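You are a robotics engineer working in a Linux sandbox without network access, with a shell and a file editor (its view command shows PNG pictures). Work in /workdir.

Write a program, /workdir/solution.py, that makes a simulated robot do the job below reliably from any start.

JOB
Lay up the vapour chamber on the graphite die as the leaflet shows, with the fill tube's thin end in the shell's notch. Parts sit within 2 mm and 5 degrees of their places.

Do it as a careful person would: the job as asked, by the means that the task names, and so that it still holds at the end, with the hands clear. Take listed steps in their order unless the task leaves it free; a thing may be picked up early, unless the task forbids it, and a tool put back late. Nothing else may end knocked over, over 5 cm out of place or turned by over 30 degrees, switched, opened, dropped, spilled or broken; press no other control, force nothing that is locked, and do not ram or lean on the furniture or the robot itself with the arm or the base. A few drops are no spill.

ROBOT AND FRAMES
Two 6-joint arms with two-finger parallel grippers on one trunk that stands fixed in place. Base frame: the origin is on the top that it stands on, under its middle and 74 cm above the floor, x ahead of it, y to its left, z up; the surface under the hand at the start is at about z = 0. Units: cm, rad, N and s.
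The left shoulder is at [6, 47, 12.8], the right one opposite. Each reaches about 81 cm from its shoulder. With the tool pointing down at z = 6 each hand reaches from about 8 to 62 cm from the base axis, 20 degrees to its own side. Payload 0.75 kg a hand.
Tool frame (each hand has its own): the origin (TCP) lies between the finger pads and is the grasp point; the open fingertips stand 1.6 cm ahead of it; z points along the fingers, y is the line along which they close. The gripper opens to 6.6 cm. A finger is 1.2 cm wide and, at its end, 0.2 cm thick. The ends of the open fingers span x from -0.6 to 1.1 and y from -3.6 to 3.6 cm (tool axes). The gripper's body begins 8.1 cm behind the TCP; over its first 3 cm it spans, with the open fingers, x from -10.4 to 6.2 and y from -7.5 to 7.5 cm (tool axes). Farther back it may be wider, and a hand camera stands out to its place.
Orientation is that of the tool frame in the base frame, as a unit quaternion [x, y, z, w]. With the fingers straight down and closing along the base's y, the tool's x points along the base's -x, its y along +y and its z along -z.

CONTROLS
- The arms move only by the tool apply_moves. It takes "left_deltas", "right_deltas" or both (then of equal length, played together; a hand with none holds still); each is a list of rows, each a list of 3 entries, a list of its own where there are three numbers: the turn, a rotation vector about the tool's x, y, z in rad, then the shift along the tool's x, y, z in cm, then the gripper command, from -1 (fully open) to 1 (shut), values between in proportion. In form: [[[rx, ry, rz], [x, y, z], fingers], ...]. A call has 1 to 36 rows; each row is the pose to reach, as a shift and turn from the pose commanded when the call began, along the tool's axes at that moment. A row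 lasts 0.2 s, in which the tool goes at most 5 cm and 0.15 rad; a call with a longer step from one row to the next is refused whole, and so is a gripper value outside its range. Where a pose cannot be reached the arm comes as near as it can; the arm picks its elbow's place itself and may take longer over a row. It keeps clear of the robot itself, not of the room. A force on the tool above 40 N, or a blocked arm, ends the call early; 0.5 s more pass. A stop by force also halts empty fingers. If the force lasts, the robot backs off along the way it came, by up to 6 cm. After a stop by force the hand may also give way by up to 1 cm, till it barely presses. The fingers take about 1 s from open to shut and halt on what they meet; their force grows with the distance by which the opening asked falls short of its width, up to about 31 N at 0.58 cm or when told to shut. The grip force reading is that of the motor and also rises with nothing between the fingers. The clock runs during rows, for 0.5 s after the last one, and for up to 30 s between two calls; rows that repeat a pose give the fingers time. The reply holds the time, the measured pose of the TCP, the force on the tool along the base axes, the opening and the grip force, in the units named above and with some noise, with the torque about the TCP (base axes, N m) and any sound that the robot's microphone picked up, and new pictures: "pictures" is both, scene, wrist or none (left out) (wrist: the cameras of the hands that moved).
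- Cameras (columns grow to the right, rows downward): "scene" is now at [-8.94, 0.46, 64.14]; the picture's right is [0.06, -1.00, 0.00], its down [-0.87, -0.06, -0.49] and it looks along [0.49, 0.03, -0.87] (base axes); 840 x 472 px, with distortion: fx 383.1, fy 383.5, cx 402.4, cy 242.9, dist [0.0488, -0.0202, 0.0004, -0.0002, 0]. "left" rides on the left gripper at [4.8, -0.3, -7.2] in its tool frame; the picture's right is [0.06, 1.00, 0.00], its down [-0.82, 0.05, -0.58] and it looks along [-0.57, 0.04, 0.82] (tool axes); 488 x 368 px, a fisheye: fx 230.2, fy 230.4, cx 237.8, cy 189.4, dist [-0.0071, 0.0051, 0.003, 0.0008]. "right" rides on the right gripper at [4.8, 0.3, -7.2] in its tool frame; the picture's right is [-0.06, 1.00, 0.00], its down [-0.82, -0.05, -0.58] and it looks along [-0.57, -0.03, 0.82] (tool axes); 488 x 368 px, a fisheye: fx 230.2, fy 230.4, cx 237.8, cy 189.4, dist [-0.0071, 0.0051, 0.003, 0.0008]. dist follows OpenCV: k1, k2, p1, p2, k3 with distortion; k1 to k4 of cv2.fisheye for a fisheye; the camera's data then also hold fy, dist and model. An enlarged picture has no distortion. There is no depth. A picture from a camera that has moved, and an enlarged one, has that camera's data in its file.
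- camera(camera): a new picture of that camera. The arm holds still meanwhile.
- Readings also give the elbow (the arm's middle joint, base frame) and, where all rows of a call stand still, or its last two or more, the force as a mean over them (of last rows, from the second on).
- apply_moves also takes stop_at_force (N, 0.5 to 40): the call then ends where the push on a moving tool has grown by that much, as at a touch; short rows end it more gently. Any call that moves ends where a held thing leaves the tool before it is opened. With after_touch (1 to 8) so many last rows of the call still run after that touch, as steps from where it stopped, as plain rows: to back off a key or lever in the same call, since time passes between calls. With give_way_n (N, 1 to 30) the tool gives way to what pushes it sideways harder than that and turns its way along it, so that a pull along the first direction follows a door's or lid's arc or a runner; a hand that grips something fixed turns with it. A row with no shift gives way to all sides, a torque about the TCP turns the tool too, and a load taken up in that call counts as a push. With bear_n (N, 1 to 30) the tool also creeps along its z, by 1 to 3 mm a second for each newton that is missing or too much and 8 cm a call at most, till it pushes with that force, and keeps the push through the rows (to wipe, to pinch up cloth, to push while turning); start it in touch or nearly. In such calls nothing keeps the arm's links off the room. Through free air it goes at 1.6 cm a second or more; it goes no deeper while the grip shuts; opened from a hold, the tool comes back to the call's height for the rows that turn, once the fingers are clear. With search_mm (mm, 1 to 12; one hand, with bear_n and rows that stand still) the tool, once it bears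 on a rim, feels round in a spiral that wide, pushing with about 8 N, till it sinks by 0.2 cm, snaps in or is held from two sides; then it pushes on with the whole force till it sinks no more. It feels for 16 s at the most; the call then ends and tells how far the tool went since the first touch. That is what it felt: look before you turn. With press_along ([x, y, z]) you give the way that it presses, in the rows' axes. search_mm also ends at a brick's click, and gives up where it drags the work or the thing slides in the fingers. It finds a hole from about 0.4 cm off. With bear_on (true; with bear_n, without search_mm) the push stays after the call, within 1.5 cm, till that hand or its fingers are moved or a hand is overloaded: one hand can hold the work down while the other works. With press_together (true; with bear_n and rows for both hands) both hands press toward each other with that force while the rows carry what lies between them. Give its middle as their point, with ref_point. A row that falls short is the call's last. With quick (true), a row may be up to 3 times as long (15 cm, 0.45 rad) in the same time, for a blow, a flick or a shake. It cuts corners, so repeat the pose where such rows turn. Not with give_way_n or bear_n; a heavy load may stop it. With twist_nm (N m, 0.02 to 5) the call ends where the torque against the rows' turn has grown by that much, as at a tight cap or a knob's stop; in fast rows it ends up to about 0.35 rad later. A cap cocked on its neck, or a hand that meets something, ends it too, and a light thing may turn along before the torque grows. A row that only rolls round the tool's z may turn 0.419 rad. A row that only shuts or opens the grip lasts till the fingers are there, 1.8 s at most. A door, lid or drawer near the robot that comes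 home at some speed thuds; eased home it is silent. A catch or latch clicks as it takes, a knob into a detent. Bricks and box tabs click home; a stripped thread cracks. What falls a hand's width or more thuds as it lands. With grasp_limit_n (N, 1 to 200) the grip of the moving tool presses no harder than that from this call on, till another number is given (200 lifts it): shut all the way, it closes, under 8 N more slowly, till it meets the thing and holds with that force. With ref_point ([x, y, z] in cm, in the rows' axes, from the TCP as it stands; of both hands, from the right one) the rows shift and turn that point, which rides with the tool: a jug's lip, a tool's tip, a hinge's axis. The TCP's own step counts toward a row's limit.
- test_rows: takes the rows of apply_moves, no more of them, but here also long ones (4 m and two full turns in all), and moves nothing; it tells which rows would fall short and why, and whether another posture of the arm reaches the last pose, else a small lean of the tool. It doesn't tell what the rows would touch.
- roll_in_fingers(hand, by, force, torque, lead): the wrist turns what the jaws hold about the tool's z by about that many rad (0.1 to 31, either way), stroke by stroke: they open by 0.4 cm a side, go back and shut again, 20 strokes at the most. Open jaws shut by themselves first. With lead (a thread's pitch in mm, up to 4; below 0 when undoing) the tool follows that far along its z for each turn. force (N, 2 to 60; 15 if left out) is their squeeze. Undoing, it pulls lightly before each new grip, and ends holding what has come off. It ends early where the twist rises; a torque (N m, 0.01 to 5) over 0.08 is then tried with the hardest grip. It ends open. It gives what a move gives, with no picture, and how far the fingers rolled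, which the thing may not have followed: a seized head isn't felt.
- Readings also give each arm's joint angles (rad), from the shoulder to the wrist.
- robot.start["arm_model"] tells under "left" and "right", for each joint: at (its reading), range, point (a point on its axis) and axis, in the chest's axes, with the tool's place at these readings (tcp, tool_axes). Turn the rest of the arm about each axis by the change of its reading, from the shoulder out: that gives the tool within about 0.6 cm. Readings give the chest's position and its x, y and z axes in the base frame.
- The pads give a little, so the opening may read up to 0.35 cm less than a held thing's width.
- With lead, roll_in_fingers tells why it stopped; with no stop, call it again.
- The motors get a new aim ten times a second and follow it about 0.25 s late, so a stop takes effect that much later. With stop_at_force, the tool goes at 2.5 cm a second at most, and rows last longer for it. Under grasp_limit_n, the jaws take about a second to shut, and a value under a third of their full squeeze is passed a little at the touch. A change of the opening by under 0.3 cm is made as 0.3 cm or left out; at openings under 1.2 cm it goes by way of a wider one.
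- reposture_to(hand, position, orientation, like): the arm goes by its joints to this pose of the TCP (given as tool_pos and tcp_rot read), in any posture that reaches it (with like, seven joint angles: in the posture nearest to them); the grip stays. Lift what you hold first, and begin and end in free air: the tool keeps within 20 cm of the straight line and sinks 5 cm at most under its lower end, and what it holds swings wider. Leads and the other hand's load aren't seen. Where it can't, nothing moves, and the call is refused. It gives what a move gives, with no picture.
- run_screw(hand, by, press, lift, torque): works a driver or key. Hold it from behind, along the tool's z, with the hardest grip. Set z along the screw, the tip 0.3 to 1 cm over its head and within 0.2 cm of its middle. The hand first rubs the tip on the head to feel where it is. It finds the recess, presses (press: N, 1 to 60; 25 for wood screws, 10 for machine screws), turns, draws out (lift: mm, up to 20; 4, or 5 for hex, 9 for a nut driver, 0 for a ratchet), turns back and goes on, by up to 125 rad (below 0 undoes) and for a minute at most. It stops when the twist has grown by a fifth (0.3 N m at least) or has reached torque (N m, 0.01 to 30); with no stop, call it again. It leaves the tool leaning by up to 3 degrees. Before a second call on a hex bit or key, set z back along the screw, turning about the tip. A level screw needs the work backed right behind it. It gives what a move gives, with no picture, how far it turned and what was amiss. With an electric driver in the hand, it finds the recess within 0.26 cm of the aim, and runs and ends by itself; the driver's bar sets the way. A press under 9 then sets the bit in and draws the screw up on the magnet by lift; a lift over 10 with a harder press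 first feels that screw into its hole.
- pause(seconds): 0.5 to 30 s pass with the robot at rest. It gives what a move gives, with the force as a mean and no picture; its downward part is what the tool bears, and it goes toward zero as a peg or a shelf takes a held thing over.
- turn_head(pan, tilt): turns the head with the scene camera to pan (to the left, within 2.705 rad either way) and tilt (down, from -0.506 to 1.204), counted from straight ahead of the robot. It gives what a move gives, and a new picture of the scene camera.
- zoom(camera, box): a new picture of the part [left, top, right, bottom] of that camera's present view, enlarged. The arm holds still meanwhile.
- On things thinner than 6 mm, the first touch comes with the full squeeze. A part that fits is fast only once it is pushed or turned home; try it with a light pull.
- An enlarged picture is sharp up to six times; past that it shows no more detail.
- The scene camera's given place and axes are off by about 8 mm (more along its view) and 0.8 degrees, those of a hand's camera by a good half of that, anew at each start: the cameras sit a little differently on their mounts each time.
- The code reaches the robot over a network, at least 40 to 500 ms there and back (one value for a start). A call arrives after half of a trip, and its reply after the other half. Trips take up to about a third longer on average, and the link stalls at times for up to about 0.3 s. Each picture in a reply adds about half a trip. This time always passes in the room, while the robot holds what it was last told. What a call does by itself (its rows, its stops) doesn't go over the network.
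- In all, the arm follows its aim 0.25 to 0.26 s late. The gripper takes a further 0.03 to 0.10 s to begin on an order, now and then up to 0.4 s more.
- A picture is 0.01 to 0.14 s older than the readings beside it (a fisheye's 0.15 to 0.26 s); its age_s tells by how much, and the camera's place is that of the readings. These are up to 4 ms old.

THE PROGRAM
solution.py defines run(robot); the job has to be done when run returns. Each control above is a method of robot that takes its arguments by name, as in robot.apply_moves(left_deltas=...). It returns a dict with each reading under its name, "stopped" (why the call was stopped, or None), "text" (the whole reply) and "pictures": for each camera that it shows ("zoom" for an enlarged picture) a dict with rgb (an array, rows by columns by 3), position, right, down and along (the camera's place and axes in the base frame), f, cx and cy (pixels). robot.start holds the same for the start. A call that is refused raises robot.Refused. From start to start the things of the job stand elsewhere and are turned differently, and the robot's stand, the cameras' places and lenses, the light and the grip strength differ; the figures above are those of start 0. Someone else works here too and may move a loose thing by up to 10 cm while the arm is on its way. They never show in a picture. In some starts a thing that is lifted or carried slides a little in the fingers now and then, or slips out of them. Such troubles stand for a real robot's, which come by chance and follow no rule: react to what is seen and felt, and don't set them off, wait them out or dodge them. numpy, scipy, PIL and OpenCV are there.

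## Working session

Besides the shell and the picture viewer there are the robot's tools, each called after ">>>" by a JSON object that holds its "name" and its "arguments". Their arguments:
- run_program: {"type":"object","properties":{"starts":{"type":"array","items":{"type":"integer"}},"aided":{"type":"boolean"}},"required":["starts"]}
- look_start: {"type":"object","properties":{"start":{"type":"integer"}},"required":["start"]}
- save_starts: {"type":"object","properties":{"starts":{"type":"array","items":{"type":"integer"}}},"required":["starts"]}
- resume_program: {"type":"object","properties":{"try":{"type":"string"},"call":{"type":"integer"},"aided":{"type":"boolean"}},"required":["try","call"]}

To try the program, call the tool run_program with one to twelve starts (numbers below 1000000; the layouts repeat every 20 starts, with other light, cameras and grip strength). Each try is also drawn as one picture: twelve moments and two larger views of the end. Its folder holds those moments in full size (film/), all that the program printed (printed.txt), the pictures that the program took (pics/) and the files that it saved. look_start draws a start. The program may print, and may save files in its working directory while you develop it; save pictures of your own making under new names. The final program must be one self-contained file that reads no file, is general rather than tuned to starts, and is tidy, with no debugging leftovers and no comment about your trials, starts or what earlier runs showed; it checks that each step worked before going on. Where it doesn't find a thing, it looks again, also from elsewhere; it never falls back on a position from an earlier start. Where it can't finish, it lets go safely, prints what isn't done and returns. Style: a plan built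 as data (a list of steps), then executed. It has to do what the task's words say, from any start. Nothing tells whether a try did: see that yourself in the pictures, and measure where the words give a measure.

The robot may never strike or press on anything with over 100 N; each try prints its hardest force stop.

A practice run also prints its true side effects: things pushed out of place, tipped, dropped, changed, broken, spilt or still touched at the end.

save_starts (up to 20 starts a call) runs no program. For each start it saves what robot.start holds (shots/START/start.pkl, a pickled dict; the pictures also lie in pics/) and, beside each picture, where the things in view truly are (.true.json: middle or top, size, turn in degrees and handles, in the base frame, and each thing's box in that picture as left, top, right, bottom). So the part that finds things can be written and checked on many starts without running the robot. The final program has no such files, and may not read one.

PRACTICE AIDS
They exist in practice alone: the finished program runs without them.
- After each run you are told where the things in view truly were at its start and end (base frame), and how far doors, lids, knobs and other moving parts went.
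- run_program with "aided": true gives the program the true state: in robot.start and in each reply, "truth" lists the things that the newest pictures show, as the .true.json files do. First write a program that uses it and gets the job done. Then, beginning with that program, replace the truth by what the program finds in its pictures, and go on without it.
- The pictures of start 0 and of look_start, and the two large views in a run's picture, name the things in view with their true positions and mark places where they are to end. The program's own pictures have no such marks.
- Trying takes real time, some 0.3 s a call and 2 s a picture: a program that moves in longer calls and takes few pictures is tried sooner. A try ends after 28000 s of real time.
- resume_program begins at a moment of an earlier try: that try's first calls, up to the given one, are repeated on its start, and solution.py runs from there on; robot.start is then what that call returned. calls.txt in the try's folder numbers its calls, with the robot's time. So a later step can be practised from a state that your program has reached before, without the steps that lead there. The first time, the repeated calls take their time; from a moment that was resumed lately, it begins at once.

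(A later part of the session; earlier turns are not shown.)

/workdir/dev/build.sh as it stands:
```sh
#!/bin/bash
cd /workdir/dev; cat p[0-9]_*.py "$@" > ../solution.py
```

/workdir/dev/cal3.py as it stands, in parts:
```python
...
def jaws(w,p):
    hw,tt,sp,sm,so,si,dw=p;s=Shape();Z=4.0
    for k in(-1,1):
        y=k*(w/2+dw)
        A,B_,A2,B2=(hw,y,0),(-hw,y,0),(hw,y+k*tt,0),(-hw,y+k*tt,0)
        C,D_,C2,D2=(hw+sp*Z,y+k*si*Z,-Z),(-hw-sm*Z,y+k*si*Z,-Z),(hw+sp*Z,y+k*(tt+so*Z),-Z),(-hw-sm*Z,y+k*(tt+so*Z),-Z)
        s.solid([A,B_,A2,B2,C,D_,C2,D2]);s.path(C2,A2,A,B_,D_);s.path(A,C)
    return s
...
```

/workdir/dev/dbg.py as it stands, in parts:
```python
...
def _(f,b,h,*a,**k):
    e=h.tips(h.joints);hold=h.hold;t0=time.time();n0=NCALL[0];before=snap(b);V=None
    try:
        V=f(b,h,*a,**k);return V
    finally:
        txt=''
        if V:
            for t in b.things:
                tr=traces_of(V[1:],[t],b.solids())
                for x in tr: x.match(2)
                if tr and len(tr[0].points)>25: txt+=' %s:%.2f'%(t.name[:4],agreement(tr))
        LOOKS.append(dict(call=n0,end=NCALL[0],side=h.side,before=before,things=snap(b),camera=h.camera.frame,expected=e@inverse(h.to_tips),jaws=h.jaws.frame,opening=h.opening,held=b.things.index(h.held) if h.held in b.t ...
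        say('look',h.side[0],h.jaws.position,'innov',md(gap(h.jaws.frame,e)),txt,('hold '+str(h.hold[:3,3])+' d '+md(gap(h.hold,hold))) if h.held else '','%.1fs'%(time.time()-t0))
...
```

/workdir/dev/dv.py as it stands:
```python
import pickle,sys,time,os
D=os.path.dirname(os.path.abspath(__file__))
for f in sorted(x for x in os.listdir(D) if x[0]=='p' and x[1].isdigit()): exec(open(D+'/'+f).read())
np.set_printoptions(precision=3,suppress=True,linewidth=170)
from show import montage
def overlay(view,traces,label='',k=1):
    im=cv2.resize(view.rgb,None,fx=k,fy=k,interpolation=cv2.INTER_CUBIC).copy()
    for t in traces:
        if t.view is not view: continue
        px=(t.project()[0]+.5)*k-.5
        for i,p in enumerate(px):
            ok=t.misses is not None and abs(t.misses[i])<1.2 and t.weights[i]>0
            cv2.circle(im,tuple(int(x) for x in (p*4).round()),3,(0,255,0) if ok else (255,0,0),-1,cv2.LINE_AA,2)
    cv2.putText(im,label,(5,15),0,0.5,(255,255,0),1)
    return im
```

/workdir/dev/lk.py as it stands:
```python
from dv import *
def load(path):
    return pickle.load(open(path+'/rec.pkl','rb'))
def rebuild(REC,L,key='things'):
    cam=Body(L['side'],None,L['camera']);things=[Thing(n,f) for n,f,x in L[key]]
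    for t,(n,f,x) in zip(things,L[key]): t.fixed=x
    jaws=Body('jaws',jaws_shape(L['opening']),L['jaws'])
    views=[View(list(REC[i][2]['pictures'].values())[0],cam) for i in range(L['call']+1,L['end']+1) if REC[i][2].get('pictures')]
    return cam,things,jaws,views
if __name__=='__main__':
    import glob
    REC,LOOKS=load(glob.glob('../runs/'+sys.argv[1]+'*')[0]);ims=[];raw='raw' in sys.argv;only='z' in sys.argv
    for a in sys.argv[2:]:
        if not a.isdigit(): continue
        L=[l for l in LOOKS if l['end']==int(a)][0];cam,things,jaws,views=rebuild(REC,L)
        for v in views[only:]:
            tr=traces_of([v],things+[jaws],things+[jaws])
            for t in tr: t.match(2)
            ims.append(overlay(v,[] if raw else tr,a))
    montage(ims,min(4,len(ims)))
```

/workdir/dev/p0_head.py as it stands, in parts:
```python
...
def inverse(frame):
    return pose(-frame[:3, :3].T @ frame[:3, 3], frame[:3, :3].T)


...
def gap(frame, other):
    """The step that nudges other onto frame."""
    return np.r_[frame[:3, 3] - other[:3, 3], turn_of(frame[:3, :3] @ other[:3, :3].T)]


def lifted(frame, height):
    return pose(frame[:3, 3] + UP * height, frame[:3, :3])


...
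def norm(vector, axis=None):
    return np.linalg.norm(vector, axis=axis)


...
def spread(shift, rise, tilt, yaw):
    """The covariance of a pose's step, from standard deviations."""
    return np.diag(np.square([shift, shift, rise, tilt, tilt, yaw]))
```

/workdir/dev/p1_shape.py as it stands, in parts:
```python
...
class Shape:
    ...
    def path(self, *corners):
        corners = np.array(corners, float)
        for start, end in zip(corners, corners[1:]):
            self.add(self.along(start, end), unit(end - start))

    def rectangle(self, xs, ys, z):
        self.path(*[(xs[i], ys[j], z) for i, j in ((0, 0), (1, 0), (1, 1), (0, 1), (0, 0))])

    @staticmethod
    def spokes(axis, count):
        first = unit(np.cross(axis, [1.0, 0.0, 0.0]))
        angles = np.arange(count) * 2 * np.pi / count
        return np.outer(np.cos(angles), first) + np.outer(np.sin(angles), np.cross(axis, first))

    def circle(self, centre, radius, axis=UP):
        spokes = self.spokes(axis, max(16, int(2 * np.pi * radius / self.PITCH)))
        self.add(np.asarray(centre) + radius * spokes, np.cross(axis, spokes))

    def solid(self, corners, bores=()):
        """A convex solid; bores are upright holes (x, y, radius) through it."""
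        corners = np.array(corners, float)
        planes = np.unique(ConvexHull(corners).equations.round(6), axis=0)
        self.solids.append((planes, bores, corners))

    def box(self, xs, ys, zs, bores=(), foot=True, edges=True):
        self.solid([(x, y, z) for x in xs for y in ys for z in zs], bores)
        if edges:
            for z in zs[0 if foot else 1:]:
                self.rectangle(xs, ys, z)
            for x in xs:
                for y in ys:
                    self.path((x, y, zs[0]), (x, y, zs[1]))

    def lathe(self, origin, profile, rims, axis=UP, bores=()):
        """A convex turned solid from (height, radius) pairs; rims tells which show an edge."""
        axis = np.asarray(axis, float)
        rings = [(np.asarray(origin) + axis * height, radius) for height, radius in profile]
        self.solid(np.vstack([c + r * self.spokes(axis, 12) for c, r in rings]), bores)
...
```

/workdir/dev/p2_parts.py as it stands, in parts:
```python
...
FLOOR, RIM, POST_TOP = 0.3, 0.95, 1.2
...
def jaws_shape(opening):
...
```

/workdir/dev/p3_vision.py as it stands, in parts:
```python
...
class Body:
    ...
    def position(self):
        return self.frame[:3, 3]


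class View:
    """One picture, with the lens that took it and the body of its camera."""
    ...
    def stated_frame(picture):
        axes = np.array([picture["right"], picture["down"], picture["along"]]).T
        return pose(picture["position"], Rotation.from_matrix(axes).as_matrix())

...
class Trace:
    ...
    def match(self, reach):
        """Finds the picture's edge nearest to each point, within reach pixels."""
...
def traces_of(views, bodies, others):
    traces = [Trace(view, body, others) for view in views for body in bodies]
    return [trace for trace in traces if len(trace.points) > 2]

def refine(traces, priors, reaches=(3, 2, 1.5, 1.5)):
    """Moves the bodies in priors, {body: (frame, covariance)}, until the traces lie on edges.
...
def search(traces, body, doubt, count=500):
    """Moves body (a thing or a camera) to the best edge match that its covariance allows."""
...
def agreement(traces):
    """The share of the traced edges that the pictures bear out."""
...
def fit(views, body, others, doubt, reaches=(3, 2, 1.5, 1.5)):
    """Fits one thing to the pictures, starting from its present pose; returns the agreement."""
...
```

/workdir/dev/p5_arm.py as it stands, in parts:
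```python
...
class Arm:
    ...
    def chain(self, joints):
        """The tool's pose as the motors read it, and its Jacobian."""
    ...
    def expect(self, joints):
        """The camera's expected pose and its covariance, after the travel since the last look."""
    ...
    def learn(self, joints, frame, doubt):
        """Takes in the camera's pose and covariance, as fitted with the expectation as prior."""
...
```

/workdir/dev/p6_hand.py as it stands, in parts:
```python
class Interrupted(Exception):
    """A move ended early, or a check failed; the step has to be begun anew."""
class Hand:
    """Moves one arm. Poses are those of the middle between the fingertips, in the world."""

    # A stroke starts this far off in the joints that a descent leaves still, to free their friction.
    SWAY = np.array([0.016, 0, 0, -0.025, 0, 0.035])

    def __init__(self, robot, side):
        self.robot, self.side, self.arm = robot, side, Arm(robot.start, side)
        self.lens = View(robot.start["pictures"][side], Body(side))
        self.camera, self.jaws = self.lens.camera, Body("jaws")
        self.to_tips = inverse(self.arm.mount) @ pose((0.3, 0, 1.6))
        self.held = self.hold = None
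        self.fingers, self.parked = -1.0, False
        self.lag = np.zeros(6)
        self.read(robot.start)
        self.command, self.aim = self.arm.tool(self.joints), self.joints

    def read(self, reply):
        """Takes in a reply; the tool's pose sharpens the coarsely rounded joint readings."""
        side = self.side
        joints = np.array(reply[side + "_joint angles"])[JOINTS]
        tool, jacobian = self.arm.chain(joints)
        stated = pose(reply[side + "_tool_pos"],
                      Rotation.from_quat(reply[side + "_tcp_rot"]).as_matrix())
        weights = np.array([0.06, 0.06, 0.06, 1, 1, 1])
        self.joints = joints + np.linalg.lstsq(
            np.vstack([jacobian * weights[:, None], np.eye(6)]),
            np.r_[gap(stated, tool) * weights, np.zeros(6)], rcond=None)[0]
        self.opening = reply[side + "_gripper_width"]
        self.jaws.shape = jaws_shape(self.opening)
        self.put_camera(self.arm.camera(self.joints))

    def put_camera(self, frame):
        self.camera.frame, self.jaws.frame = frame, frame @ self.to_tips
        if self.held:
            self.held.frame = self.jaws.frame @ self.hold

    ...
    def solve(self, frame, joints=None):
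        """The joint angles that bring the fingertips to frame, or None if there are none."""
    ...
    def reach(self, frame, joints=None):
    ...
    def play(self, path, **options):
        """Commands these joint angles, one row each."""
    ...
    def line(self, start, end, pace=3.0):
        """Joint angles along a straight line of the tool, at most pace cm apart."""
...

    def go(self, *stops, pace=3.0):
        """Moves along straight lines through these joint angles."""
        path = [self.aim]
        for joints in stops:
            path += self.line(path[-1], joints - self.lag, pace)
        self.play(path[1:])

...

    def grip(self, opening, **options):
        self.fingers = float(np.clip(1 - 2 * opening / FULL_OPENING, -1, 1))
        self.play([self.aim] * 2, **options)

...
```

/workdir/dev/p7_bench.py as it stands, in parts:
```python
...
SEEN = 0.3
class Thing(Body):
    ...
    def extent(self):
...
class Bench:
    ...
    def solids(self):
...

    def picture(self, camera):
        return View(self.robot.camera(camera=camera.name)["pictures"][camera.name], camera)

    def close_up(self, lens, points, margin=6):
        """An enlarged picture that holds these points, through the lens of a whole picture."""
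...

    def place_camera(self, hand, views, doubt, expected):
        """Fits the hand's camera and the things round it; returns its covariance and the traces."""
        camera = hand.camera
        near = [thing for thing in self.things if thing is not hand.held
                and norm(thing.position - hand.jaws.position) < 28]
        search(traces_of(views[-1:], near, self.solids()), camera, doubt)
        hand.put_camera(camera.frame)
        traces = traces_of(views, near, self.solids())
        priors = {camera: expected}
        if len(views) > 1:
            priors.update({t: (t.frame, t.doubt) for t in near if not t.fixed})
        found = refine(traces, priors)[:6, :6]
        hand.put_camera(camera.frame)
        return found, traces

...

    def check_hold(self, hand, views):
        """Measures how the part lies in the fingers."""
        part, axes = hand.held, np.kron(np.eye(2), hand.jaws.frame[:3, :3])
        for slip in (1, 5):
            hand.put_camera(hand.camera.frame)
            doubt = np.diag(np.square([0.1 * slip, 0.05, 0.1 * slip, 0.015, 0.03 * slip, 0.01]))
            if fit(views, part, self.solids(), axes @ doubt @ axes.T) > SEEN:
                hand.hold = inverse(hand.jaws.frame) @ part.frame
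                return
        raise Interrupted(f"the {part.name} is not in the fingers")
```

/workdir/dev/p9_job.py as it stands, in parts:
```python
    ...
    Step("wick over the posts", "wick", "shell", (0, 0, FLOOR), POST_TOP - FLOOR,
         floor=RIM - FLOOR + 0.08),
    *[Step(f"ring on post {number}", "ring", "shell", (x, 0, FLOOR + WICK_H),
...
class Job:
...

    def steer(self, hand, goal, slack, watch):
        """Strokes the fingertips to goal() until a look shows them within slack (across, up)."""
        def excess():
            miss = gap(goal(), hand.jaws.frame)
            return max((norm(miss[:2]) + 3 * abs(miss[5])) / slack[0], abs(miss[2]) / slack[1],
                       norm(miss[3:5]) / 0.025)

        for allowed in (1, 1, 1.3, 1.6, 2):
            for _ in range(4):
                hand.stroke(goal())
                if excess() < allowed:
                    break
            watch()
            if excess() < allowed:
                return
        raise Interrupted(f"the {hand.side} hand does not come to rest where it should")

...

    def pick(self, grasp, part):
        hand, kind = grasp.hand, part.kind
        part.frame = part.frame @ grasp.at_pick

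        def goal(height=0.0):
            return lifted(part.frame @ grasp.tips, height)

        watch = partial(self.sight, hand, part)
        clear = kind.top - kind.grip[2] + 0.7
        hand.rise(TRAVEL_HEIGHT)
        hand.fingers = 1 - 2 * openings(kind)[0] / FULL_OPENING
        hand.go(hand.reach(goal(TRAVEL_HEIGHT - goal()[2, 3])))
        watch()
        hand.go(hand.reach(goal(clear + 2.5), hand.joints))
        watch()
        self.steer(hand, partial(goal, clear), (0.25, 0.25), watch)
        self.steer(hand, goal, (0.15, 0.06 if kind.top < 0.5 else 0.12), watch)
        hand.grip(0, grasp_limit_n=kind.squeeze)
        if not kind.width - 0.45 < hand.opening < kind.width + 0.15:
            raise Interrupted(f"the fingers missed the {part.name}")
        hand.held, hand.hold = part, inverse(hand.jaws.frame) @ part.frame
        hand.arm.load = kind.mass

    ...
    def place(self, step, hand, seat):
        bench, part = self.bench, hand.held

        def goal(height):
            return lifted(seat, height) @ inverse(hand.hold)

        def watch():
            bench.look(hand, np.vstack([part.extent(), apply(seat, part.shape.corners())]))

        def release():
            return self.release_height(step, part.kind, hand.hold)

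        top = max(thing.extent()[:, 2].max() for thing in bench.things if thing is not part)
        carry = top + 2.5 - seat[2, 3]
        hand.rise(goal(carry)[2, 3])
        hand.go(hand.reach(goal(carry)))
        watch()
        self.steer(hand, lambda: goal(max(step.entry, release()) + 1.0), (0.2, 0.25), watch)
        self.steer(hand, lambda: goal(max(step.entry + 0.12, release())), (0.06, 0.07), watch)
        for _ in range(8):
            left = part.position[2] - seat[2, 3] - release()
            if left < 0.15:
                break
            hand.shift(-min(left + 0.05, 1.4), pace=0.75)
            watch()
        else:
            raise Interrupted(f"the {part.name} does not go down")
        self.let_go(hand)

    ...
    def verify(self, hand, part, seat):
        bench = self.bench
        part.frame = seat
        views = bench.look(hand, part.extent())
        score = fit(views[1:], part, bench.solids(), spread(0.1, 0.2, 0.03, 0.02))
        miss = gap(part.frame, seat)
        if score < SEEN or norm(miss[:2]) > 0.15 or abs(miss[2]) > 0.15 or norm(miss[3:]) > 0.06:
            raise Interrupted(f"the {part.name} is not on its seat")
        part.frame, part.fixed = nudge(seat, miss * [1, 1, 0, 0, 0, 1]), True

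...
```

View /tmp/v.png

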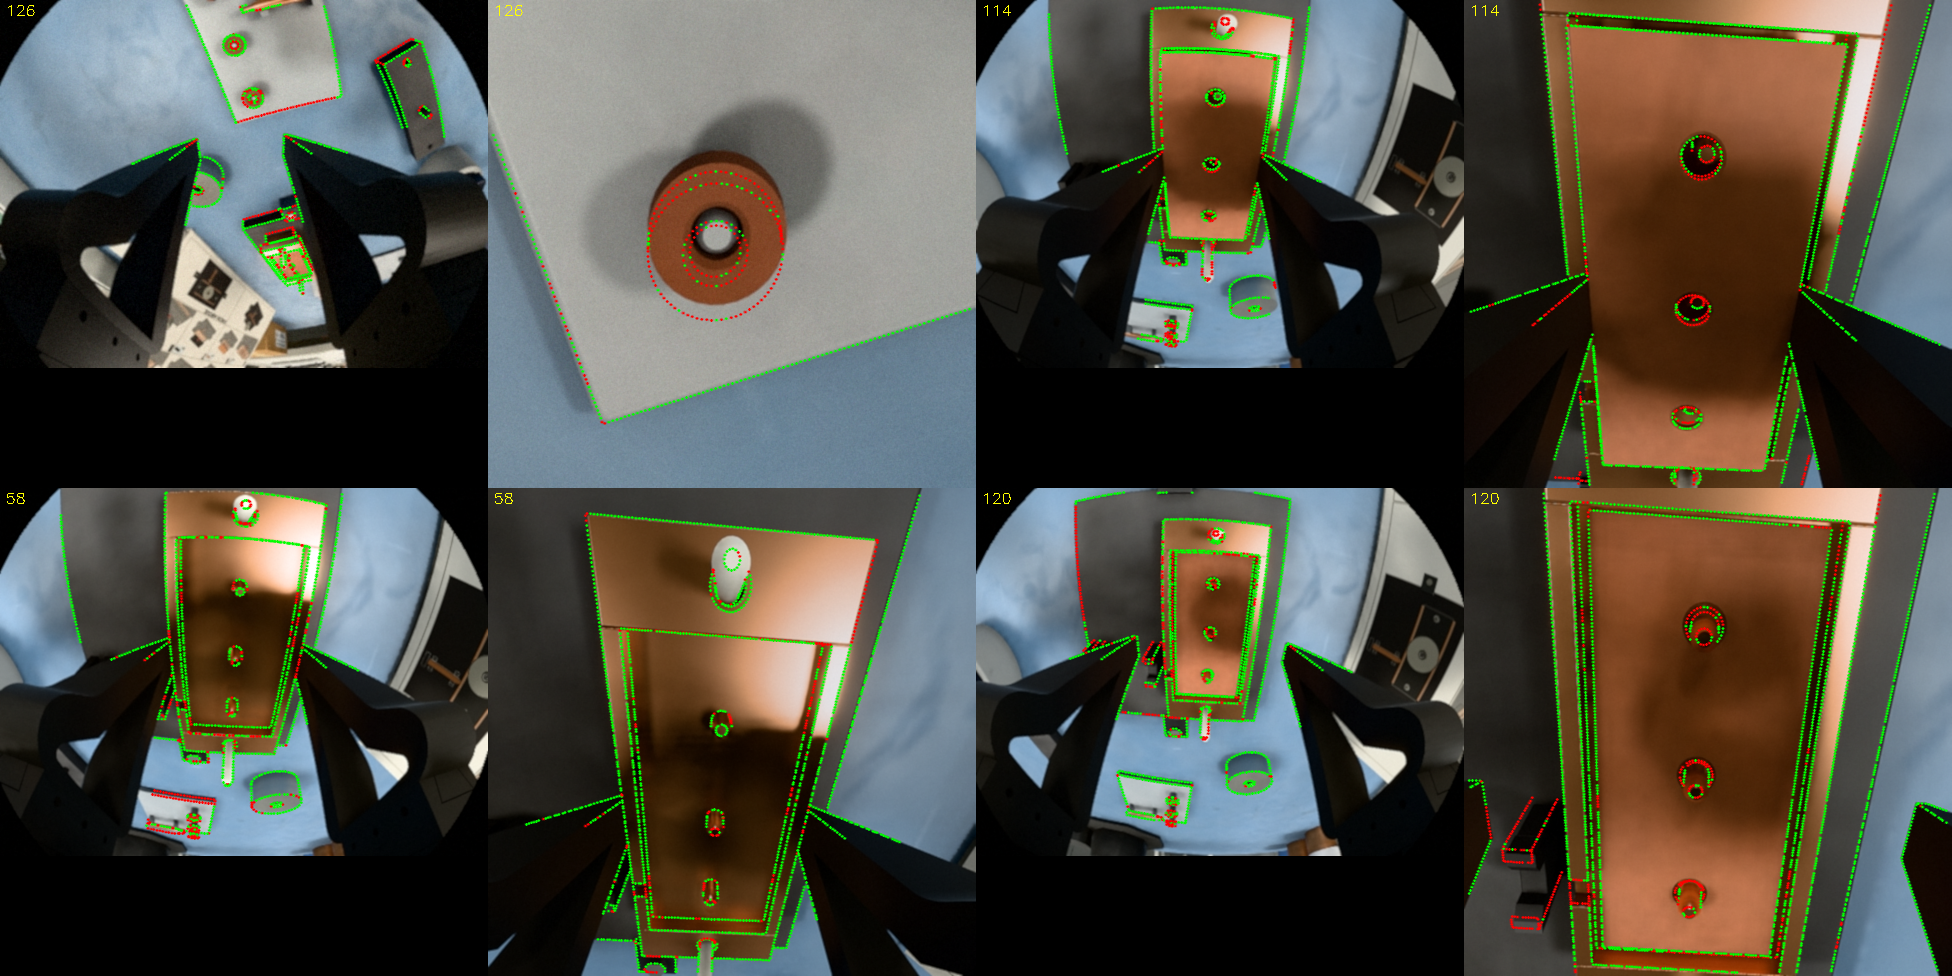

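```bash
cd /workdir/dev; python - <<'E'
s=open('p6_hand.py').read()
s=s.replace('''    # A stroke starts this far off in the joints that a descent leaves still, to free their friction.
    SWAY = np.array([0.016, 0, 0, -0.025, 0, 0.035])
''','''    FRICTION = np.array([0.006, 0.010, 0.010, 0.004, 0.005, 0.007])
    # A stroke turns every joint, and always this way, so that friction holds each back alike.
    WAY = np.array([-1, 1, 1, 1, -1, -1])
    SWAY = np.array([0.010, 0, 0, -0.019, 0, 0.022])
''')
s=s.replace("        self.lag = np.zeros(6)\n","        self.droop = np.zeros(6)\n")
s=s.replace('''        self.opening = reply[side + "_gripper_width"]
        self.jaws.shape = jaws_shape(self.opening)
        self.put_camera(self.arm.camera(self.joints))
''','''        self.opening = reply[side + "_gripper_width"]
        self.jaws.shape = jaws_shape(self.opening)
        self.put_camera(self.arm.camera(self.joints))
''')
a=s.index('    def go(self');b=s.index('    def grip(self')
s=s[:a]+'''    def order(self, joints, way):
        """The aim that brings the soft joints to these angles, when they turn this way."""
        sag = np.array([0, 0.0004, 0.0003, 0, 0, 0]) * -self.arm.chain(joints)[1][2]
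        return joints - sag - self.droop + self.FRICTION * way

    def go(self, *stops, pace=3.0):
        """Moves along straight lines through these joint angles."""
        path = [self.joints]
        for joints in stops:
            path += self.line(path[-1], joints, pace)
        ways = (np.diff(path, axis=0) / 0.004).clip(-1, 1)
        self.play([self.order(joints, way) for joints, way in zip(path[1:], ways)])

    def shift(self, height, pace=0.75):
        self.go(self.reach(lifted(self.jaws.frame, height), self.joints), pace=pace)

    def rise(self, height):
        """Lifts the fingertips straight up to this height, or as far as the arm reaches."""
        for _ in range(2):
            missing = height - self.jaws.position[2]
            while missing > 0.5 and self.solve(lifted(self.jaws.frame, missing + 1),
                                               self.joints) is None:
                missing -= 1
            if missing > 0.5:
                self.shift(missing, pace=1.2)

    def stroke(self, frame, gain):
        """Arrives at frame from above, briskly and always alike, and learns how the joints droop."""
        joints = self.reach(frame, self.joints)
        start = self.order(self.reach(lifted(frame, 1.0), joints) + self.SWAY, -self.WAY)
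        end = self.order(joints, self.WAY)
        self.play(self.line(self.aim, start, 2.0)
                  + [end + (start - end) * share for share in (1, 0.6, 0.25, 0)])
        self.droop = self.droop + gain * (self.joints - joints).clip(-0.015, 0.015)

'''+s[b:]
s=s.replace('''        self.play([self.aim] * 2, **options)''','''        self.play([self.order(self.joints, 0)] * 2, **options)''')
s=s.replace('''    def put_camera(self, frame):''','''    def follow(self, picture):
        """Takes in how the joints have crept by the time of a picture."""
        tool = View.stated_frame(picture) @ inverse(self.arm.mount)
        self.joints = self.arm.solve(tool, self.joints)

    def put_camera(self, frame):''')
open('p6_hand.py','w').write(s)

s=open('p7_bench.py').read()
a=s.index('    def place_camera');b=s.index('    def check_hold')
s=s[:a]+'''    def landmarks(self, hand):
        return [thing for thing in self.things if thing is not hand.held
                and norm(thing.position - hand.jaws.position) < 28]

    def place_camera(self, hand, views, priors):
        """Fits the hand's camera and the things round it; returns its covariance and agreement."""
        hand.put_camera(hand.camera.frame)
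        traces = traces_of(views, self.landmarks(hand), self.solids())
        found = refine(traces, priors)[:6, :6]
        hand.put_camera(hand.camera.frame)
        return found, agreement(traces)

    def look(self, hand, points, part=None):
        """Finds where the hand truly is, and a part near it; returns the close-up of the points."""
        camera = hand.camera
        picture = self.robot.camera(camera=hand.side)["pictures"][hand.side]
        whole = View(picture, camera)
        hand.follow(picture)
        expected, doubt = hand.arm.expect(hand.joints)
        hand.put_camera(expected)
        close = self.close_up(hand.lens, points)
        loose = {t: (t.frame, t.doubt) for t in self.landmarks(hand) if not t.fixed}
        priors = {camera: (expected, doubt), **loose}
        search(traces_of([whole], self.landmarks(hand), self.solids()), camera, 2 * doubt)
        self.place_camera(hand, [whole], priors)
        if hand.held:
            self.check_hold(hand, [close])
        if part:
            search(traces_of([close], [part], self.solids()), part, part.doubt)
        else:
            search(traces_of([close], self.landmarks(hand), self.solids()), camera,
                   spread(0.03, 0.03, 0.002, 0.002))
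        before = camera.frame
        found, score = self.place_camera(hand, [whole, close], priors)
        for thing in loose.keys() - {part}:
            thing.frame = loose[thing][0]
        if score < 0.2:
            hand.put_camera(expected)
            raise Interrupted("the hand camera does not see what it should")
        hand.arm.learn(hand.joints, camera.frame, found)
        return close

'''+s[b:]
s=s.replace("        before = camera.frame\n","")
s=s.replace('''    def picture(self, camera):
        return View(self.robot.camera(camera=camera.name)["pictures"][camera.name], camera)

''','')
open('p7_bench.py','w').write(s)

s=open('p9_job.py').read()
a=s.index('    def steer');b=s.index('    def pick')
s=s[:a]+'''    @staticmethod
    def steer(hand, goal, across, upright):
        """Strokes the fingertips to goal until they come to rest within this slack."""
        for count in range(16):
            hand.stroke(goal, gain=max(0.25, 0.7 / (1 + count / 2)))
            miss = gap(goal, hand.jaws.frame)
            excess = max(np.hypot(norm(miss[:2]), 4 * miss[5]) / across, abs(miss[2]) / upright,
                         norm(miss[3:5]) / 0.03)
            if excess < 1 + max(0, count - 5) / 10:
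                return
        raise Interrupted(f"the {hand.side} hand does not come to rest where it should")

    def sight(self, hand, part):
        """Looks at a part that is about to be taken."""
        traces = traces_of([self.bench.look(hand, part.extent(), part)], [part],
                           self.bench.solids())
        for trace in traces:
            trace.match(2)
        if agreement(traces) < SEEN:
            raise Interrupted(f"the {part.name} is not where it was")

'''+s[b:]
s=s.replace('''        self.steer(hand, partial(goal, clear), (0.25, 0.25), watch)
        self.steer(hand, goal, (0.15, 0.06 if kind.top < 0.5 else 0.12), watch)
''','''        self.steer(hand, goal(clear), 0.25, 0.25)
        watch()
        self.steer(hand, goal(), 0.15, 0.1)
''')
s=s.replace('''        self.steer(hand, lambda: goal(max(step.entry, release()) + 1.0), (0.2, 0.25), watch)
        self.steer(hand, lambda: goal(max(step.entry + 0.12, release())), (0.06, 0.07), watch)
        for _ in range(8):
            left = part.position[2] - seat[2, 3] - release()
            if left < 0.15:
                break
            hand.shift(-min(left + 0.05, 1.4), pace=0.75)
            watch()
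''','''        hand.go(hand.reach(goal(step.entry + 1.8), hand.joints))
        self.steer(hand, goal(step.entry + 1.1), 0.2, 0.25)
        watch()
        self.steer(hand, goal(max(step.entry + 0.25, release())), 0.15, 0.15)
        watch()
        self.steer(hand, goal(max(step.entry + 0.25, release())), 0.06, 0.12)
        for _ in range(8):
            left = part.position[2] - seat[2, 3] - release()
            if left < 0.15 or release() > step.entry:
                break
            hand.shift(-min(left + 0.1, 1.2), pace=0.6)
            watch()
''')
s=s.replace("floor=RIM - FLOOR + 0.08","floor=RIM - FLOOR + 0.22")
s=s.replace('''        views = bench.look(hand, part.extent())
        score = fit(views[1:], part,''','''        score = fit([bench.look(hand, part.extent())], part,''')
open('p9_job.py','w').write(s)
s=open('dbg.py').read()
s=s.replace("traces_of(V[1:],[t]","traces_of([V],[t]")
open('dbg.py','w').write(s)
E
./build.sh dbg.py
```

```text
(no output)
```

>>> {"name": "run_program", "arguments": {"starts": [0,5]}}

```text
start 0: the program ran to its end; ended at 70 s after 67 calls; force stops 0; side effects: lay wick is still touched; picture: runs/011_start0/film.png
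truly, at the start (base frame, cm): milled shell middle [4.0, 25.1, 2.3], turned -94.0 degrees; holed wick middle [12.4, 24.5, 1.9], turned -94.0 degrees; sintered ring middle [21.2, -19.0, 2.0], turned -95.0 degrees; sintered ring middle [20.8, -23.5, 2.0], turned -95.0 degrees; sintered ring middle [20.3, -27.9, 2.0], turned -95.0 degrees; fill tube middle [16.3, -25.3, 2.2], turned -95.0 degrees; closing sheet middle [20.9, 23.9, 1.9], turned -94.0 degrees; pressure block middle [5.6, -12.6, 1.5], turned 106.0 degrees; ring weight middle [30.2, -12.5, 1.3], turned -46.0 degrees; lay-up leaflet middle [46.6, 16.0, 13.3], turned -91.0 degrees; pegged board middle [18.2, -23.2, 1.1], turned -95.0 degrees; ribbed board middle [12.4, 24.5, 0.9], turned -94.0 degrees; mesh roll middle [53.0, -42.0, 8.0], turned -80.0 degrees; mesh roll middle [51.5, -51.5, 8.0], turned -105.0 degrees
truly, at the end (base frame, cm): milled shell middle [25.0, 5.0, 3.9], turned -90.0 degrees; holed wick middle [12.4, 24.5, 1.9], turned -94.0 degrees; sintered ring middle [21.2, -19.0, 2.0], turned -95.0 degrees; sintered ring middle [20.8, -23.5, 2.0], turned -95.0 degrees; sintered ring middle [20.3, -27.9, 2.0], turned -95.0 degrees; fill tube middle [16.3, -25.3, 2.2], turned -95.0 degrees; closing sheet middle [20.9, 23.9, 1.9], turned -94.0 degrees; pressure block middle [5.6, -12.6, 1.5], turned 106.0 degrees; ring weight middle [30.2, -12.5, 1.3], turned -46.0 degrees; ribbed board middle [12.4, 24.5, 0.9], turned -94.0 degrees; mesh roll middle [51.5, -51.5, 8.0], turned -105.0 degrees; mesh roll middle [53.0, -42.0, 8.0], turned -80.0 degrees; lay-up leaflet middle [46.6, 16.0, 13.3], turned -91.0 degrees; pegged board middle [18.2, -23.2, 1.1], turned -95.0 degrees
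 -0.6  -0.1 -11.1] mm [ 0.1 -0.  -0. ] deg F [1.3, -1.8, 2.1]
[47 50] look l [24.78  4.79  3.5 ] innov [0.7 0.2 0.2] mm [0.1 0.1 0.1] deg  die:0.69 shel:0.58 hold [-0.13 -0.01 -0.02] d [-0.   0.  -0.1] mm [ 0.  -0.1  0. ] deg 2.4s
[48 52]    shift -0.41 [-0.6 -0.1 -3.5] mm [ 0.1 -0.  -0. ] deg F [0.5, -1.9, 1.2]
[50 52] look l [24.79  4.79  3.17] innov [0.7 0.1 0.2] mm [-0.1 -0.   0. ] deg  die:0.71 shel:0.59 hold [-0.13 -0.01 -0.02] d [ 0. -0.  0.] mm [-0.1  0.  -0. ] deg 2.4s
[50 52] LET GO [24.78  4.66  3.19]
[51 54]    grip 6.4 -> 6.36 0.1 [-0.7  1.2 -0.3] mm [ 0.5  0.1 -0. ] deg
[52 55]    shift 2.50 [ 0.4  0.1 25.5] mm [0.2 0.  0.1] deg F [0.0, 1.0, -5.5]
[53 56]    grip 6.6 -> 6.36 0.0 [-0.3  1.8  0.4] mm [ 0.5  0.1 -0.1] deg
[55 56] look l [24.71  5.14  5.87] innov [-0.2  0.4  1.4] mm [-0.1  0.   0.1] deg  die:0.67 shel:0.49  2.9s
[55 56] VERIFY shell [24.76  4.7   3.21] [0.3 0.3 0. ] mm [-0.  0.  0.] deg
[55 56] PICK wick left cost 0.04 tool z in part [ 0.  0. -1.] at [12.07 24.15  1.79]
[56 59]    shift 6.13 [-0.   0.3 61.6] mm [ 0.2 -0.   0.2] deg F [0.4, -0.1, -6.7]
[59 61] look l [11.99 24.03 12.18] innov [-1.  -1.  -1.2] mm [-0.1 -0.   0.2] deg  shee:0.12 wick:0.69  2.3s
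[62 63] look l [12.35 23.99  5.38] innov [ 0.7  0.2 -0.2] mm [ 0.   0.2 -0.2] deg  wick:0.69  2.7s
[63 66]    stroke [-0.6 -0.4  0.4] mm [-0.1 -0.1 -0.2] deg
[65 66] look l [12.17 24.06  2.78] innov [1.  0.3 0.5] mm [0.  0.2 0.2] deg  wick:0.70  2.5s
[66 68]    stroke [ 0.6 -0.8  0.1] mm [ 0.2  0.1 -0.1] deg
[67 70]    grip 0 -> 4.49 0.0 [0.5 0.5 0.5] mm [ 0.  -0.1  0.2] deg
Traceback (most recent call last):
  File "solution.py", line 1426, in run
    try: _run(Tap(robot))
         ~~~~^^^^^^^^^^^^
  File "solution.py", line 1351, in run
    job.do(step)
    ~~~~~~^^^^^^
  File "solution.py", line 1342, in do
    self.pick(grasp, part)
    ~~~~~~~~~^^^^^^^^^^^^^
  File "solution.py", line 1373, in <lambda>
    f=getattr(cls,name);setattr(cls,name,lambda *a,**k:w(f,*a,**k))
                                                       ~^^^^^^^^^^
  File "solution.py", line 1412, in _
    say('PICK',p.name,g.hand.side,'cost %.2f'%g.cost,'tool z in part',g.tips[:3,2],'at',p.position);return f(j,g,p)
                                                                                                           ~^^^^^^^
  File "solution.py", line 1276, in pick
    raise Interrupted(f"the fingers missed the {part.name}")
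<run_path>.Interrupted: the fingers missed the wick

[67 70] real 143 s

start 5: the program ran to its end; ended at 89 s after 75 calls; force stops 0; side effects: lay wick is still touched; picture: runs/011_start5/film.png
truly, at the start (base frame, cm): milled shell middle [15.0, 25.1, 2.3], turned -74.0 degrees; holed wick middle [23.1, 27.4, 1.9], turned -74.0 degrees; sintered ring middle [25.0, -24.5, 2.0], turned -108.0 degrees; sintered ring middle [23.6, -28.8, 2.0], turned -108.0 degrees; sintered ring middle [22.2, -33.0, 2.0], turned -108.0 degrees; fill tube middle [18.9, -29.6, 2.2], turned -108.0 degrees; closing sheet middle [31.3, 29.7, 1.9], turned -74.0 degrees; pressure block middle [43.2, -35.0, 1.5], turned -49.0 degrees; ring weight middle [9.3, -4.4, 1.3], turned 122.0 degrees; lay-up leaflet middle [52.1, -2.3, 13.3], turned -89.0 degrees; pegged board middle [21.2, -27.9, 1.1], turned -108.0 degrees; ribbed board middle [23.1, 27.4, 0.9], turned -74.0 degrees; mesh roll middle [58.0, -47.0, 8.0], turned -80.0 degrees
truly, at the end (base frame, cm): milled shell middle [30.0, 0.0, 3.9], turned -90.0 degrees; holed wick middle [23.1, 27.4, 1.9], turned -74.0 degrees; sintered ring middle [25.0, -24.5, 2.0], turned -108.0 degrees; sintered ring middle [23.6, -28.8, 2.0], turned -108.0 degrees; sintered ring middle [22.2, -33.0, 2.0], turned -108.0 degrees; fill tube middle [18.9, -29.6, 2.2], turned -108.0 degrees; closing sheet middle [31.3, 29.7, 1.9], turned -74.0 degrees; pressure block middle [43.2, -35.0, 1.5], turned -49.0 degrees; ring weight middle [9.3, -4.4, 1.3], turned 122.0 degrees; ribbed board middle [23.1, 27.4, 0.9], turned -74.0 degrees; pegged board middle [21.2, -27.9, 1.1], turned -108.0 degrees; mesh roll middle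 [56.5, -56.5, 8.0], turned -105.0 degrees; mesh roll middle [58.0, -47.0, 8.0], turned -80.0 degrees; shell carton middle [54.5, 50.0, 5.5], turned -86.0 degrees; lay-up leaflet middle [52.1, -2.3, 13.3], turned -89.0 degrees
 0.2  0.  -0. ] deg  die:0.75 shel:0.67 hold [ 0.02 -0.01 -0.06] d [-0. -0. -0.] mm [ 0.1 -0.1 -0. ] deg 2.6s
[54 66]    shift -0.36 [ 0.7  0.7 -3.7] mm [-0.1 -0.2 -0. ] deg F [4.8, -9.2, 7.7]
[56 66] look l [30.5   0.75  3.07] innov [-0.6 -0.6  0.4] mm [-0.  0.  0.] deg  die:0.74 shel:0.68 hold [ 0.03 -0.01 -0.07] d [ 0.  0. -0.] mm [ 0.1  0.2 -0. ] deg 3.6s
[56 66] LET GO [30.49  0.78  3.14]
[57 68]    grip 6.4 -> 6.37 0.0 [-0.2  2.  -0.1] mm [0.4 0.2 0. ] deg
[58 70]    shift 2.50 [ 0.   1.  25.4] mm [ 0.4 -0.1  0.1] deg F [0.6, 0.3, -5.4]
[59 71]    grip 6.6 -> 6.37 0.0 [-0.2  0.6  0.5] mm [0.1 0.1 0. ] deg
[61 71] look l [30.4   1.07  5.61] innov [-0.6 -0.4 -0.3] mm [ 0.1  0.3 -0. ] deg  die:0.69 shel:0.42  2.2s
[61 71] VERIFY shell [30.47  0.78  3.22] [-0.5  0.2  0. ] mm [ 0.  -0.   0.1] deg
[61 71] PICK wick left cost 0.05 tool z in part [ 0.  0. -1.] at [23.45 28.04  1.8 ]
[62 74]    shift 6.39 [-0.1  1.  64.9] mm [0.2 0.  0.2] deg F [-1.4, 4.4, -3.9]
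[65 77] look l [23.15 27.66 12.14] innov [-2.1 -2.  -1.7] mm [ 0.1 -0.1 -0. ] deg  shee:0.67 wick:0.73  2.0s
[68 79] look l [23.41 27.9   5.34] innov [-0.6 -0.1  1.3] mm [-0.   0.2  0.1] deg  wick:0.41  3.0s
[69 82]    stroke [ 0.5  0.9 -0.9] mm [-0.  -0.2  0.1] deg
[71 82] look l [23.47 28.01  2.38] innov [-0.2 -0.3 -2.3] mm [0.2 0.2 0.1] deg  wick:0.66  2.7s
[72 84]    stroke [ 1.8 -0.1  0.4] mm [-0.  -0.  -0.3] deg
[73 86]    stroke [-1.1 -1.7  0.8] mm [0.1 0.  0. ] deg
[74 88]    stroke [ 0.2 -1.1  0.5] mm [-0.2 -0.  -0.1] deg
[75 89]    grip 0 -> 4.39 0.0 [-1.4  1.7 -0.8] mm [ 0.3  0.4 -0. ] deg
Traceback (most recent call last):
  File "solution.py", line 1426, in run
    try: _run(Tap(robot))
         ~~~~^^^^^^^^^^^^
  File "solution.py", line 1351, in run
    job.do(step)
    ~~~~~~^^^^^^
  File "solution.py", line 1342, in do
    self.pick(grasp, part)
    ~~~~~~~~~^^^^^^^^^^^^^
  File "solution.py", line 1373, in <lambda>
    f=getattr(cls,name);setattr(cls,name,lambda *a,**k:w(f,*a,**k))
                                                       ~^^^^^^^^^^
  File "solution.py", line 1412, in _
    say('PICK',p.name,g.hand.side,'cost %.2f'%g.cost,'tool z in part',g.tips[:3,2],'at',p.position);return f(j,g,p)
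                                                                                                           ~^^^^^^^
  File "solution.py", line 1276, in pick
    raise Interrupted(f"the fingers missed the {part.name}")
<run_path>.Interrupted: the fingers missed the wick

[75 89] real 171 s
```

```bash
cd /workdir; grep -v "thing\|fit " runs/011_start0/printed.txt | cut -c1-200 | head -42; grep -v "thing\|fit " runs/011_start5/printed.txt | cut -c1-200 | head -48; cd dev;  python lk.py 011_start5 68 71 61
```

```text
[3 4] calib left 0.79 cam from tips [ 4.68 -0.21 -8.83] [-1.4  1.4  2. ] mm [ 0.2 -0.2 -0.2] deg
[6 8] calib right 0.77 cam from tips [ 4.    0.17 -8.83] [ 0.  -2.7 -2.1] mm [-0.   0.2  0.3] deg
[15 8] PICK shell left cost 0.03 tool z in part [ 0.  0. -1.] at [ 3.57 24.72  1.79]
[18 23] look l [ 4.19 26.07 12.23] innov [ 6.6 13.7  3.2] mm [ 3.8  1.3 -0.9] deg  ribb:0.36 shel:0.55 wick:0.11  2.8s
[21 26] look l [ 3.74 24.84  5.73] innov [ 1.3 -0.3 -1.3] mm [-0.3 -0.2 -0.1] deg  ribb:0.42 shel:0.62 wick:0.18  1.9s
[22 28]    stroke [ 0.3  0.7 -1.1] mm [ 0.2  0.2 -0.2] deg
[24 28] look l [ 3.71 24.82  3.34] innov [ 0.3 -0.4  0.2] mm [-0.   0.1 -0. ] deg  ribb:0.43 shel:0.61 wick:0.19  2.0s
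[25 31]    stroke [-0.5 -0.2 -0.5] mm [-0.3 -0.1  0.3] deg
[26 32]    grip 0 -> 5.16 24.0 [0.4 1.4 0. ] mm [ 0.4 -0.1  0. ] deg
[26 32] PLACE shell on the die's pins [24.73  4.67  3.21]
[27 34]    shift 7.35 [ 1.4  1.6 74.5] mm [ 0.3 -0.2  0.1] deg F [-0.2, 1.2, -6.4]
[30 36] look l [25.15  5.45  9.13] innov [2.9 2.7 0.3] mm [-0.6 -0.1 -0. ] deg  die:0.64 shel:0.59 weig:0.35 hold [-0.12 -0.01  0.01] d [ 0.  -0.3 -0. ] mm [ 0.4  0.1 -0. ] deg 3.4s
[32 40]    stroke [-0.1  1.1 -0.7] mm [ 0.2 -0.  -0.1] deg
[34 40] look l [24.8   4.93  7.68] innov [0.7 0.3 0.1] mm [-0.2  0.1  0.1] deg  die:0.62 shel:0.59 weig:0.28 hold [-0.12 -0.01  0.  ] d [-0.   0.  -0.1] mm [ 0.1  0.  -0. ] deg 2.7s
[35 42]    stroke [ 0.3 -0.  -0. ] mm [-0.1  0.1 -0. ] deg
[37 42] look l [24.83  4.81  6.9 ] innov [0.6 0.2 0.2] mm [-0.1 -0.   0. ] deg  die:0.56 shel:0.58 hold [-0.12 -0.01  0.  ] d [ 0. -0.  0.] mm [ 0.1  0.  -0. ] deg 2.2s
[38 45]    stroke [-0.   0.3 -0.3] mm [-0.1 -0.  -0. ] deg
[39 46]    shift -1.20 [ -0.4  -0.3 -11.9] mm [ 0.2  0.1 -0. ] deg F [0.1, -2.2, 2.4]
[41 46] look l [24.76  4.8   5.68] innov [0.6 0.  0.2] mm [-0.1  0.2 -0. ] deg  die:0.49 shel:0.58 hold [-0.13 -0.01 -0.01] d [-0.  -0.  -0.1] mm [0. 0. 0.] deg 2.9s
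[42 48]    shift -1.20 [ -0.3  -0.1 -11. ] mm [ 0.1 -0.   0. ] deg F [-0.3, -2.4, 2.3]
[44 48] look l [24.78  4.78  4.59] innov [ 0.4 -0.1  0. ] mm [-0.1  0.1 -0. ] deg  die:0.61 shel:0.57 hold [-0.13 -0.01 -0.01] d [-0.   0.  -0.1] mm [-0.2  0.1  0. ] deg 2.8s
[45 50]    shift -1.20 [ -0.6  -0.1 -11.1] mm [ 0.1 -0.  -0. ] deg F [1.3, -1.8, 2.1]
[47 50] look l [24.78  4.79  3.5 ] innov [0.7 0.2 0.2] mm [0.1 0.1 0.1] deg  die:0.69 shel:0.58 hold [-0.13 -0.01 -0.02] d [-0.   0.  -0.1] mm [ 0.  -0.1  0. ] deg 2.4s
[48 52]    shift -0.41 [-0.6 -0.1 -3.5] mm [ 0.1 -0.  -0. ] deg F [0.5, -1.9, 1.2]
[50 52] look l [24.79  4.79  3.17] innov [0.7 0.1 0.2] mm [-0.1 -0.   0. ] deg  die:0.71 shel:0.59 hold [-0.13 -0.01 -0.02] d [ 0. -0.  0.] mm [-0.1  0.  -0. ] deg 2.4s
[50 52] LET GO [24.78  4.66  3.19]
[51 54]    grip 6.4 -> 6.36 0.1 [-0.7  1.2 -0.3] mm [ 0.5  0.1 -0. ] deg
[52 55]    shift 2.50 [ 0.4  0.1 25.5] mm [0.2 0.  0.1] deg F [0.0, 1.0, -5.5]
[53 56]    grip 6.6 -> 6.36 0.0 [-0.3  1.8  0.4] mm [ 0.5  0.1 -0.1] deg
[55 56] look l [24.71  5.14  5.87] innov [-0.2  0.4  1.4] mm [-0.1  0.   0.1] deg  die:0.67 shel:0.49  2.9s
[55 56] VERIFY shell [24.76  4.7   3.21] [0.3 0.3 0. ] mm [-0.  0.  0.] deg
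[55 56] PICK wick left cost 0.04 tool z in part [ 0.  0. -1.] at [12.07 24.15  1.79]
[56 59]    shift 6.13 [-0.   0.3 61.6] mm [ 0.2 -0.   0.2] deg F [0.4, -0.1, -6.7]
[59 61] look l [11.99 24.03 12.18] innov [-1.  -1.  -1.2] mm [-0.1 -0.   0.2] deg  shee:0.12 wick:0.69  2.3s
[62 63] look l [12.35 23.99  5.38] innov [ 0.7  0.2 -0.2] mm [ 0.   0.2 -0.2] deg  wick:0.69  2.7s
[63 66]    stroke [-0.6 -0.4  0.4] mm [-0.1 -0.1 -0.2] deg
[65 66] look l [12.17 24.06  2.78] innov [1.  0.3 0.5] mm [0.  0.2 0.2] deg  wick:0.70  2.5s
[66 68]    stroke [ 0.6 -0.8  0.1] mm [ 0.2  0.1 -0.1] deg
[67 70]    grip 0 -> 4.49 0.0 [0.5 0.5 0.5] mm [ 0.  -0.1  0.2] deg
Traceback (most recent call last):
  File "solution.py", line 1426, in run
    try: _run(Tap(robot))
[3 4] calib left 0.8 cam from tips [ 4.7  -0.74 -8.94] [3.7 0.4 2.7] mm [ 0.4 -0.4 -0. ] deg
[6 9] calib right 0.73 cam from tips [ 4.55  0.34 -9.28] [-0.8 -3.   3.2] mm [-0.3  0.1 -0.1] deg
[15 9] PICK shell left cost 0.04 tool z in part [ 0.  0. -1.] at [15.22 25.54  1.8 ]
[18 24] look l [14.34 26.15 12.23] innov [-7.5  6.5  5.4] mm [-1.4  2.1 -2.3] deg  ribb:0.46 shel:0.71 wick:0.47  2.9s
[21 26] look l [15.07 25.72  5.79] innov [ 0.2 -0.9 -1.3] mm [0.5 0.2 0. ] deg  ribb:0.40 shel:0.65 wick:0.60  2.1s
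[22 29]    stroke [-0.6  1.3 -0.1] mm [ 0.1 -0.  -0. ] deg
[24 29] look l [15.21 25.65  3.39] innov [ 0.3 -0.5 -0.5] mm [-0.1  0.4 -0. ] deg  ribb:0.48 shel:0.65 wick:0.28  2.6s
[25 32]    stroke [-0.6 -1.2 -0. ] mm [-0.2  0.1 -0. ] deg
[26 34]    grip 0 -> 5.17 23.8 [-0.   1.4 -0.8] mm [0.4 0.1 0. ] deg
[26 34] PLACE shell on the die's pins [30.52  0.75  3.22]
[27 36]    shift 7.35 [-0.1  1.9 72.9] mm [-0.1 -0.2 -0.1] deg F [-1.6, -0.5, -8.5]
[30 38] look l [31.64  1.69  7.83] innov [11.8  6.9 -8.5] mm [ 0.2  0.  -0.7] deg  die:0.67 shel:0.68 hold [ 0.02 -0.01 -0.06] d [ 0.5 -0.6 -0.3] mm [ 0.7  0.2 -0.2] deg 3.3s
[32 42]    stroke [ 1.7  2.  -3.8] mm [0.3 0.  0.3] deg
[33 44]    stroke [ 1.   0.9 -3.2] mm [ 0.4  0.1 -0.1] deg
[34 46]    stroke [-0.7  0.1 -3.3] mm [0.2 0.3 0.1] deg
[35 48]    stroke [-0.3 -0.2 -1. ] mm [ 0.1  0.1 -0. ] deg
[37 48] look l [30.43  0.72  7.52] innov [-0.7  0.1 -0.5] mm [-0.1 -0.2  0.2] deg  die:0.71 shel:0.69 hold [ 0.02 -0.01 -0.06] d [ 0.  0. -0.] mm [ 0.  0. -0.] deg 3.6s
[38 50]    stroke [-1.5 -0.8  2.9] mm [-0.3 -0.1  0. ] deg
[39 52]    stroke [2.  0.4 1.1] mm [-0.1 -0.1 -0.2] deg
[40 54]    stroke [-0.1  0.2 -0.9] mm [ 0.1  0.  -0. ] deg
[42 54] look l [30.44  0.74  6.68] innov [-0.9 -0.1 -0.6] mm [ 0.  -0.1 -0. ] deg  die:0.68 shel:0.70 hold [ 0.02 -0.01 -0.06] d [-0. -0.  0.] mm [-0.  0. -0.] deg 2.8s
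[43 57]    stroke [ 0.4 -0.8  0.9] mm [-0.2  0.2 -0. ] deg
[44 59]    stroke [ 0.2 -0.3 -0.3] mm [ 0.1 -0.2  0.1] deg
[45 60]    shift -1.20 [  0.2   0.6 -10.9] mm [0.  0.1 0. ] deg F [0.1, -1.6, 2.0]
[47 60] look l [30.51  0.67  5.75] innov [-0.6 -1.   0.4] mm [-0.2 -0.  -0. ] deg  die:0.56 shel:0.67 hold [ 0.02 -0.01 -0.07] d [ 0.  -0.  -0.1] mm [ 0.1 -0.1  0. ] deg 3.4s
[48 62]    shift -1.20 [  0.1   1.2 -10.9] mm [ 0.  0. -0.] deg F [1.1, -1.5, 0.8]
[50 62] look l [30.49  0.73  4.6 ] innov [-0.3 -0.6 -0.6] mm [ 0.1 -0.2  0.1] deg  die:0.60 shel:0.68 hold [ 0.02 -0.01 -0.06] d [0. 0. 0.] mm [-0.1 -0.   0. ] deg 2.4s
[51 64]    shift -1.20 [ -0.1   0.7 -11.7] mm [ 0.  0. -0.] deg F [1.2, -0.9, 1.7]
[53 64] look l [30.49  0.73  3.41] innov [ 0.1 -0.7 -0.2] mm [ 0.2  0.  -0. ] deg  die:0.75 shel:0.67 hold [ 0.02 -0.01 -0.06] d [-0. -0. -0.] mm [ 0.1 -0.1 -0. ] deg 2.6s
[54 66]    shift -0.36 [ 0.7  0.7 -3.7] mm [-0.1 -0.2 -0. ] deg F [4.8, -9.2, 7.7]
[56 66] look l [30.5   0.75  3.07] innov [-0.6 -0.6  0.4] mm [-0.  0.  0.] deg  die:0.74 shel:0.68 hold [ 0.03 -0.01 -0.07] d [ 0.  0. -0.] mm [ 0.1  0.2 -0. ] deg 3.6s
[56 66] LET GO [30.49  0.78  3.14]
[57 68]    grip 6.4 -> 6.37 0.0 [-0.2  2.  -0.1] mm [0.4 0.2 0. ] deg
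[58 70]    shift 2.50 [ 0.   1.  25.4] mm [ 0.4 -0.1  0.1] deg F [0.6, 0.3, -5.4]
[59 71]    grip 6.6 -> 6.37 0.0 [-0.2  0.6  0.5] mm [0.1 0.1 0. ] deg
[61 71] look l [30.4   1.07  5.61] innov [-0.6 -0.4 -0.3] mm [ 0.1  0.3 -0. ] deg  die:0.69 shel:0.42  2.2s
[61 71] VERIFY shell [30.47  0.78  3.22] [-0.5  0.2  0. ] mm [ 0.  -0.   0.1] deg
[61 71] PICK wick left cost 0.05 tool z in part [ 0.  0. -1.] at [23.45 28.04  1.8 ]
[62 74]    shift 6.39 [-0.1  1.  64.9] mm [0.2 0.  0.2] deg F [-1.4, 4.4, -3.9]
[65 77] look l [23.15 27.66 12.14] innov [-2.1 -2.  -1.7] mm [ 0.1 -0.1 -0. ] deg  shee:0.67 wick:0.73  2.0s
[68 79] look l [23.41 27.9   5.34] innov [-0.6 -0.1  1.3] mm [-0.   0.2  0.1] deg  wick:0.41  3.0s
[69 82]    stroke [ 0.5  0.9 -0.9] mm [-0.  -0.2  0.1] deg
[71 82] look l [23.47 28.01  2.38] innov [-0.2 -0.3 -2.3] mm [0.2 0.2 0.1] deg  wick:0.66  2.7s
[72 84]    stroke [ 1.8 -0.1  0.4] mm [-0.  -0.  -0.3] deg
[73 86]    stroke [-1.1 -1.7  0.8] mm [0.1 0.  0. ] deg
[74 88]    stroke [ 0.2 -1.1  0.5] mm [-0.2 -0.  -0.1] deg
[75 89]    grip 0 -> 4.39 0.0 [-1.4  1.7 -0.8] mm [ 0.3  0.4 -0. ] deg
Traceback (most recent call last):
```

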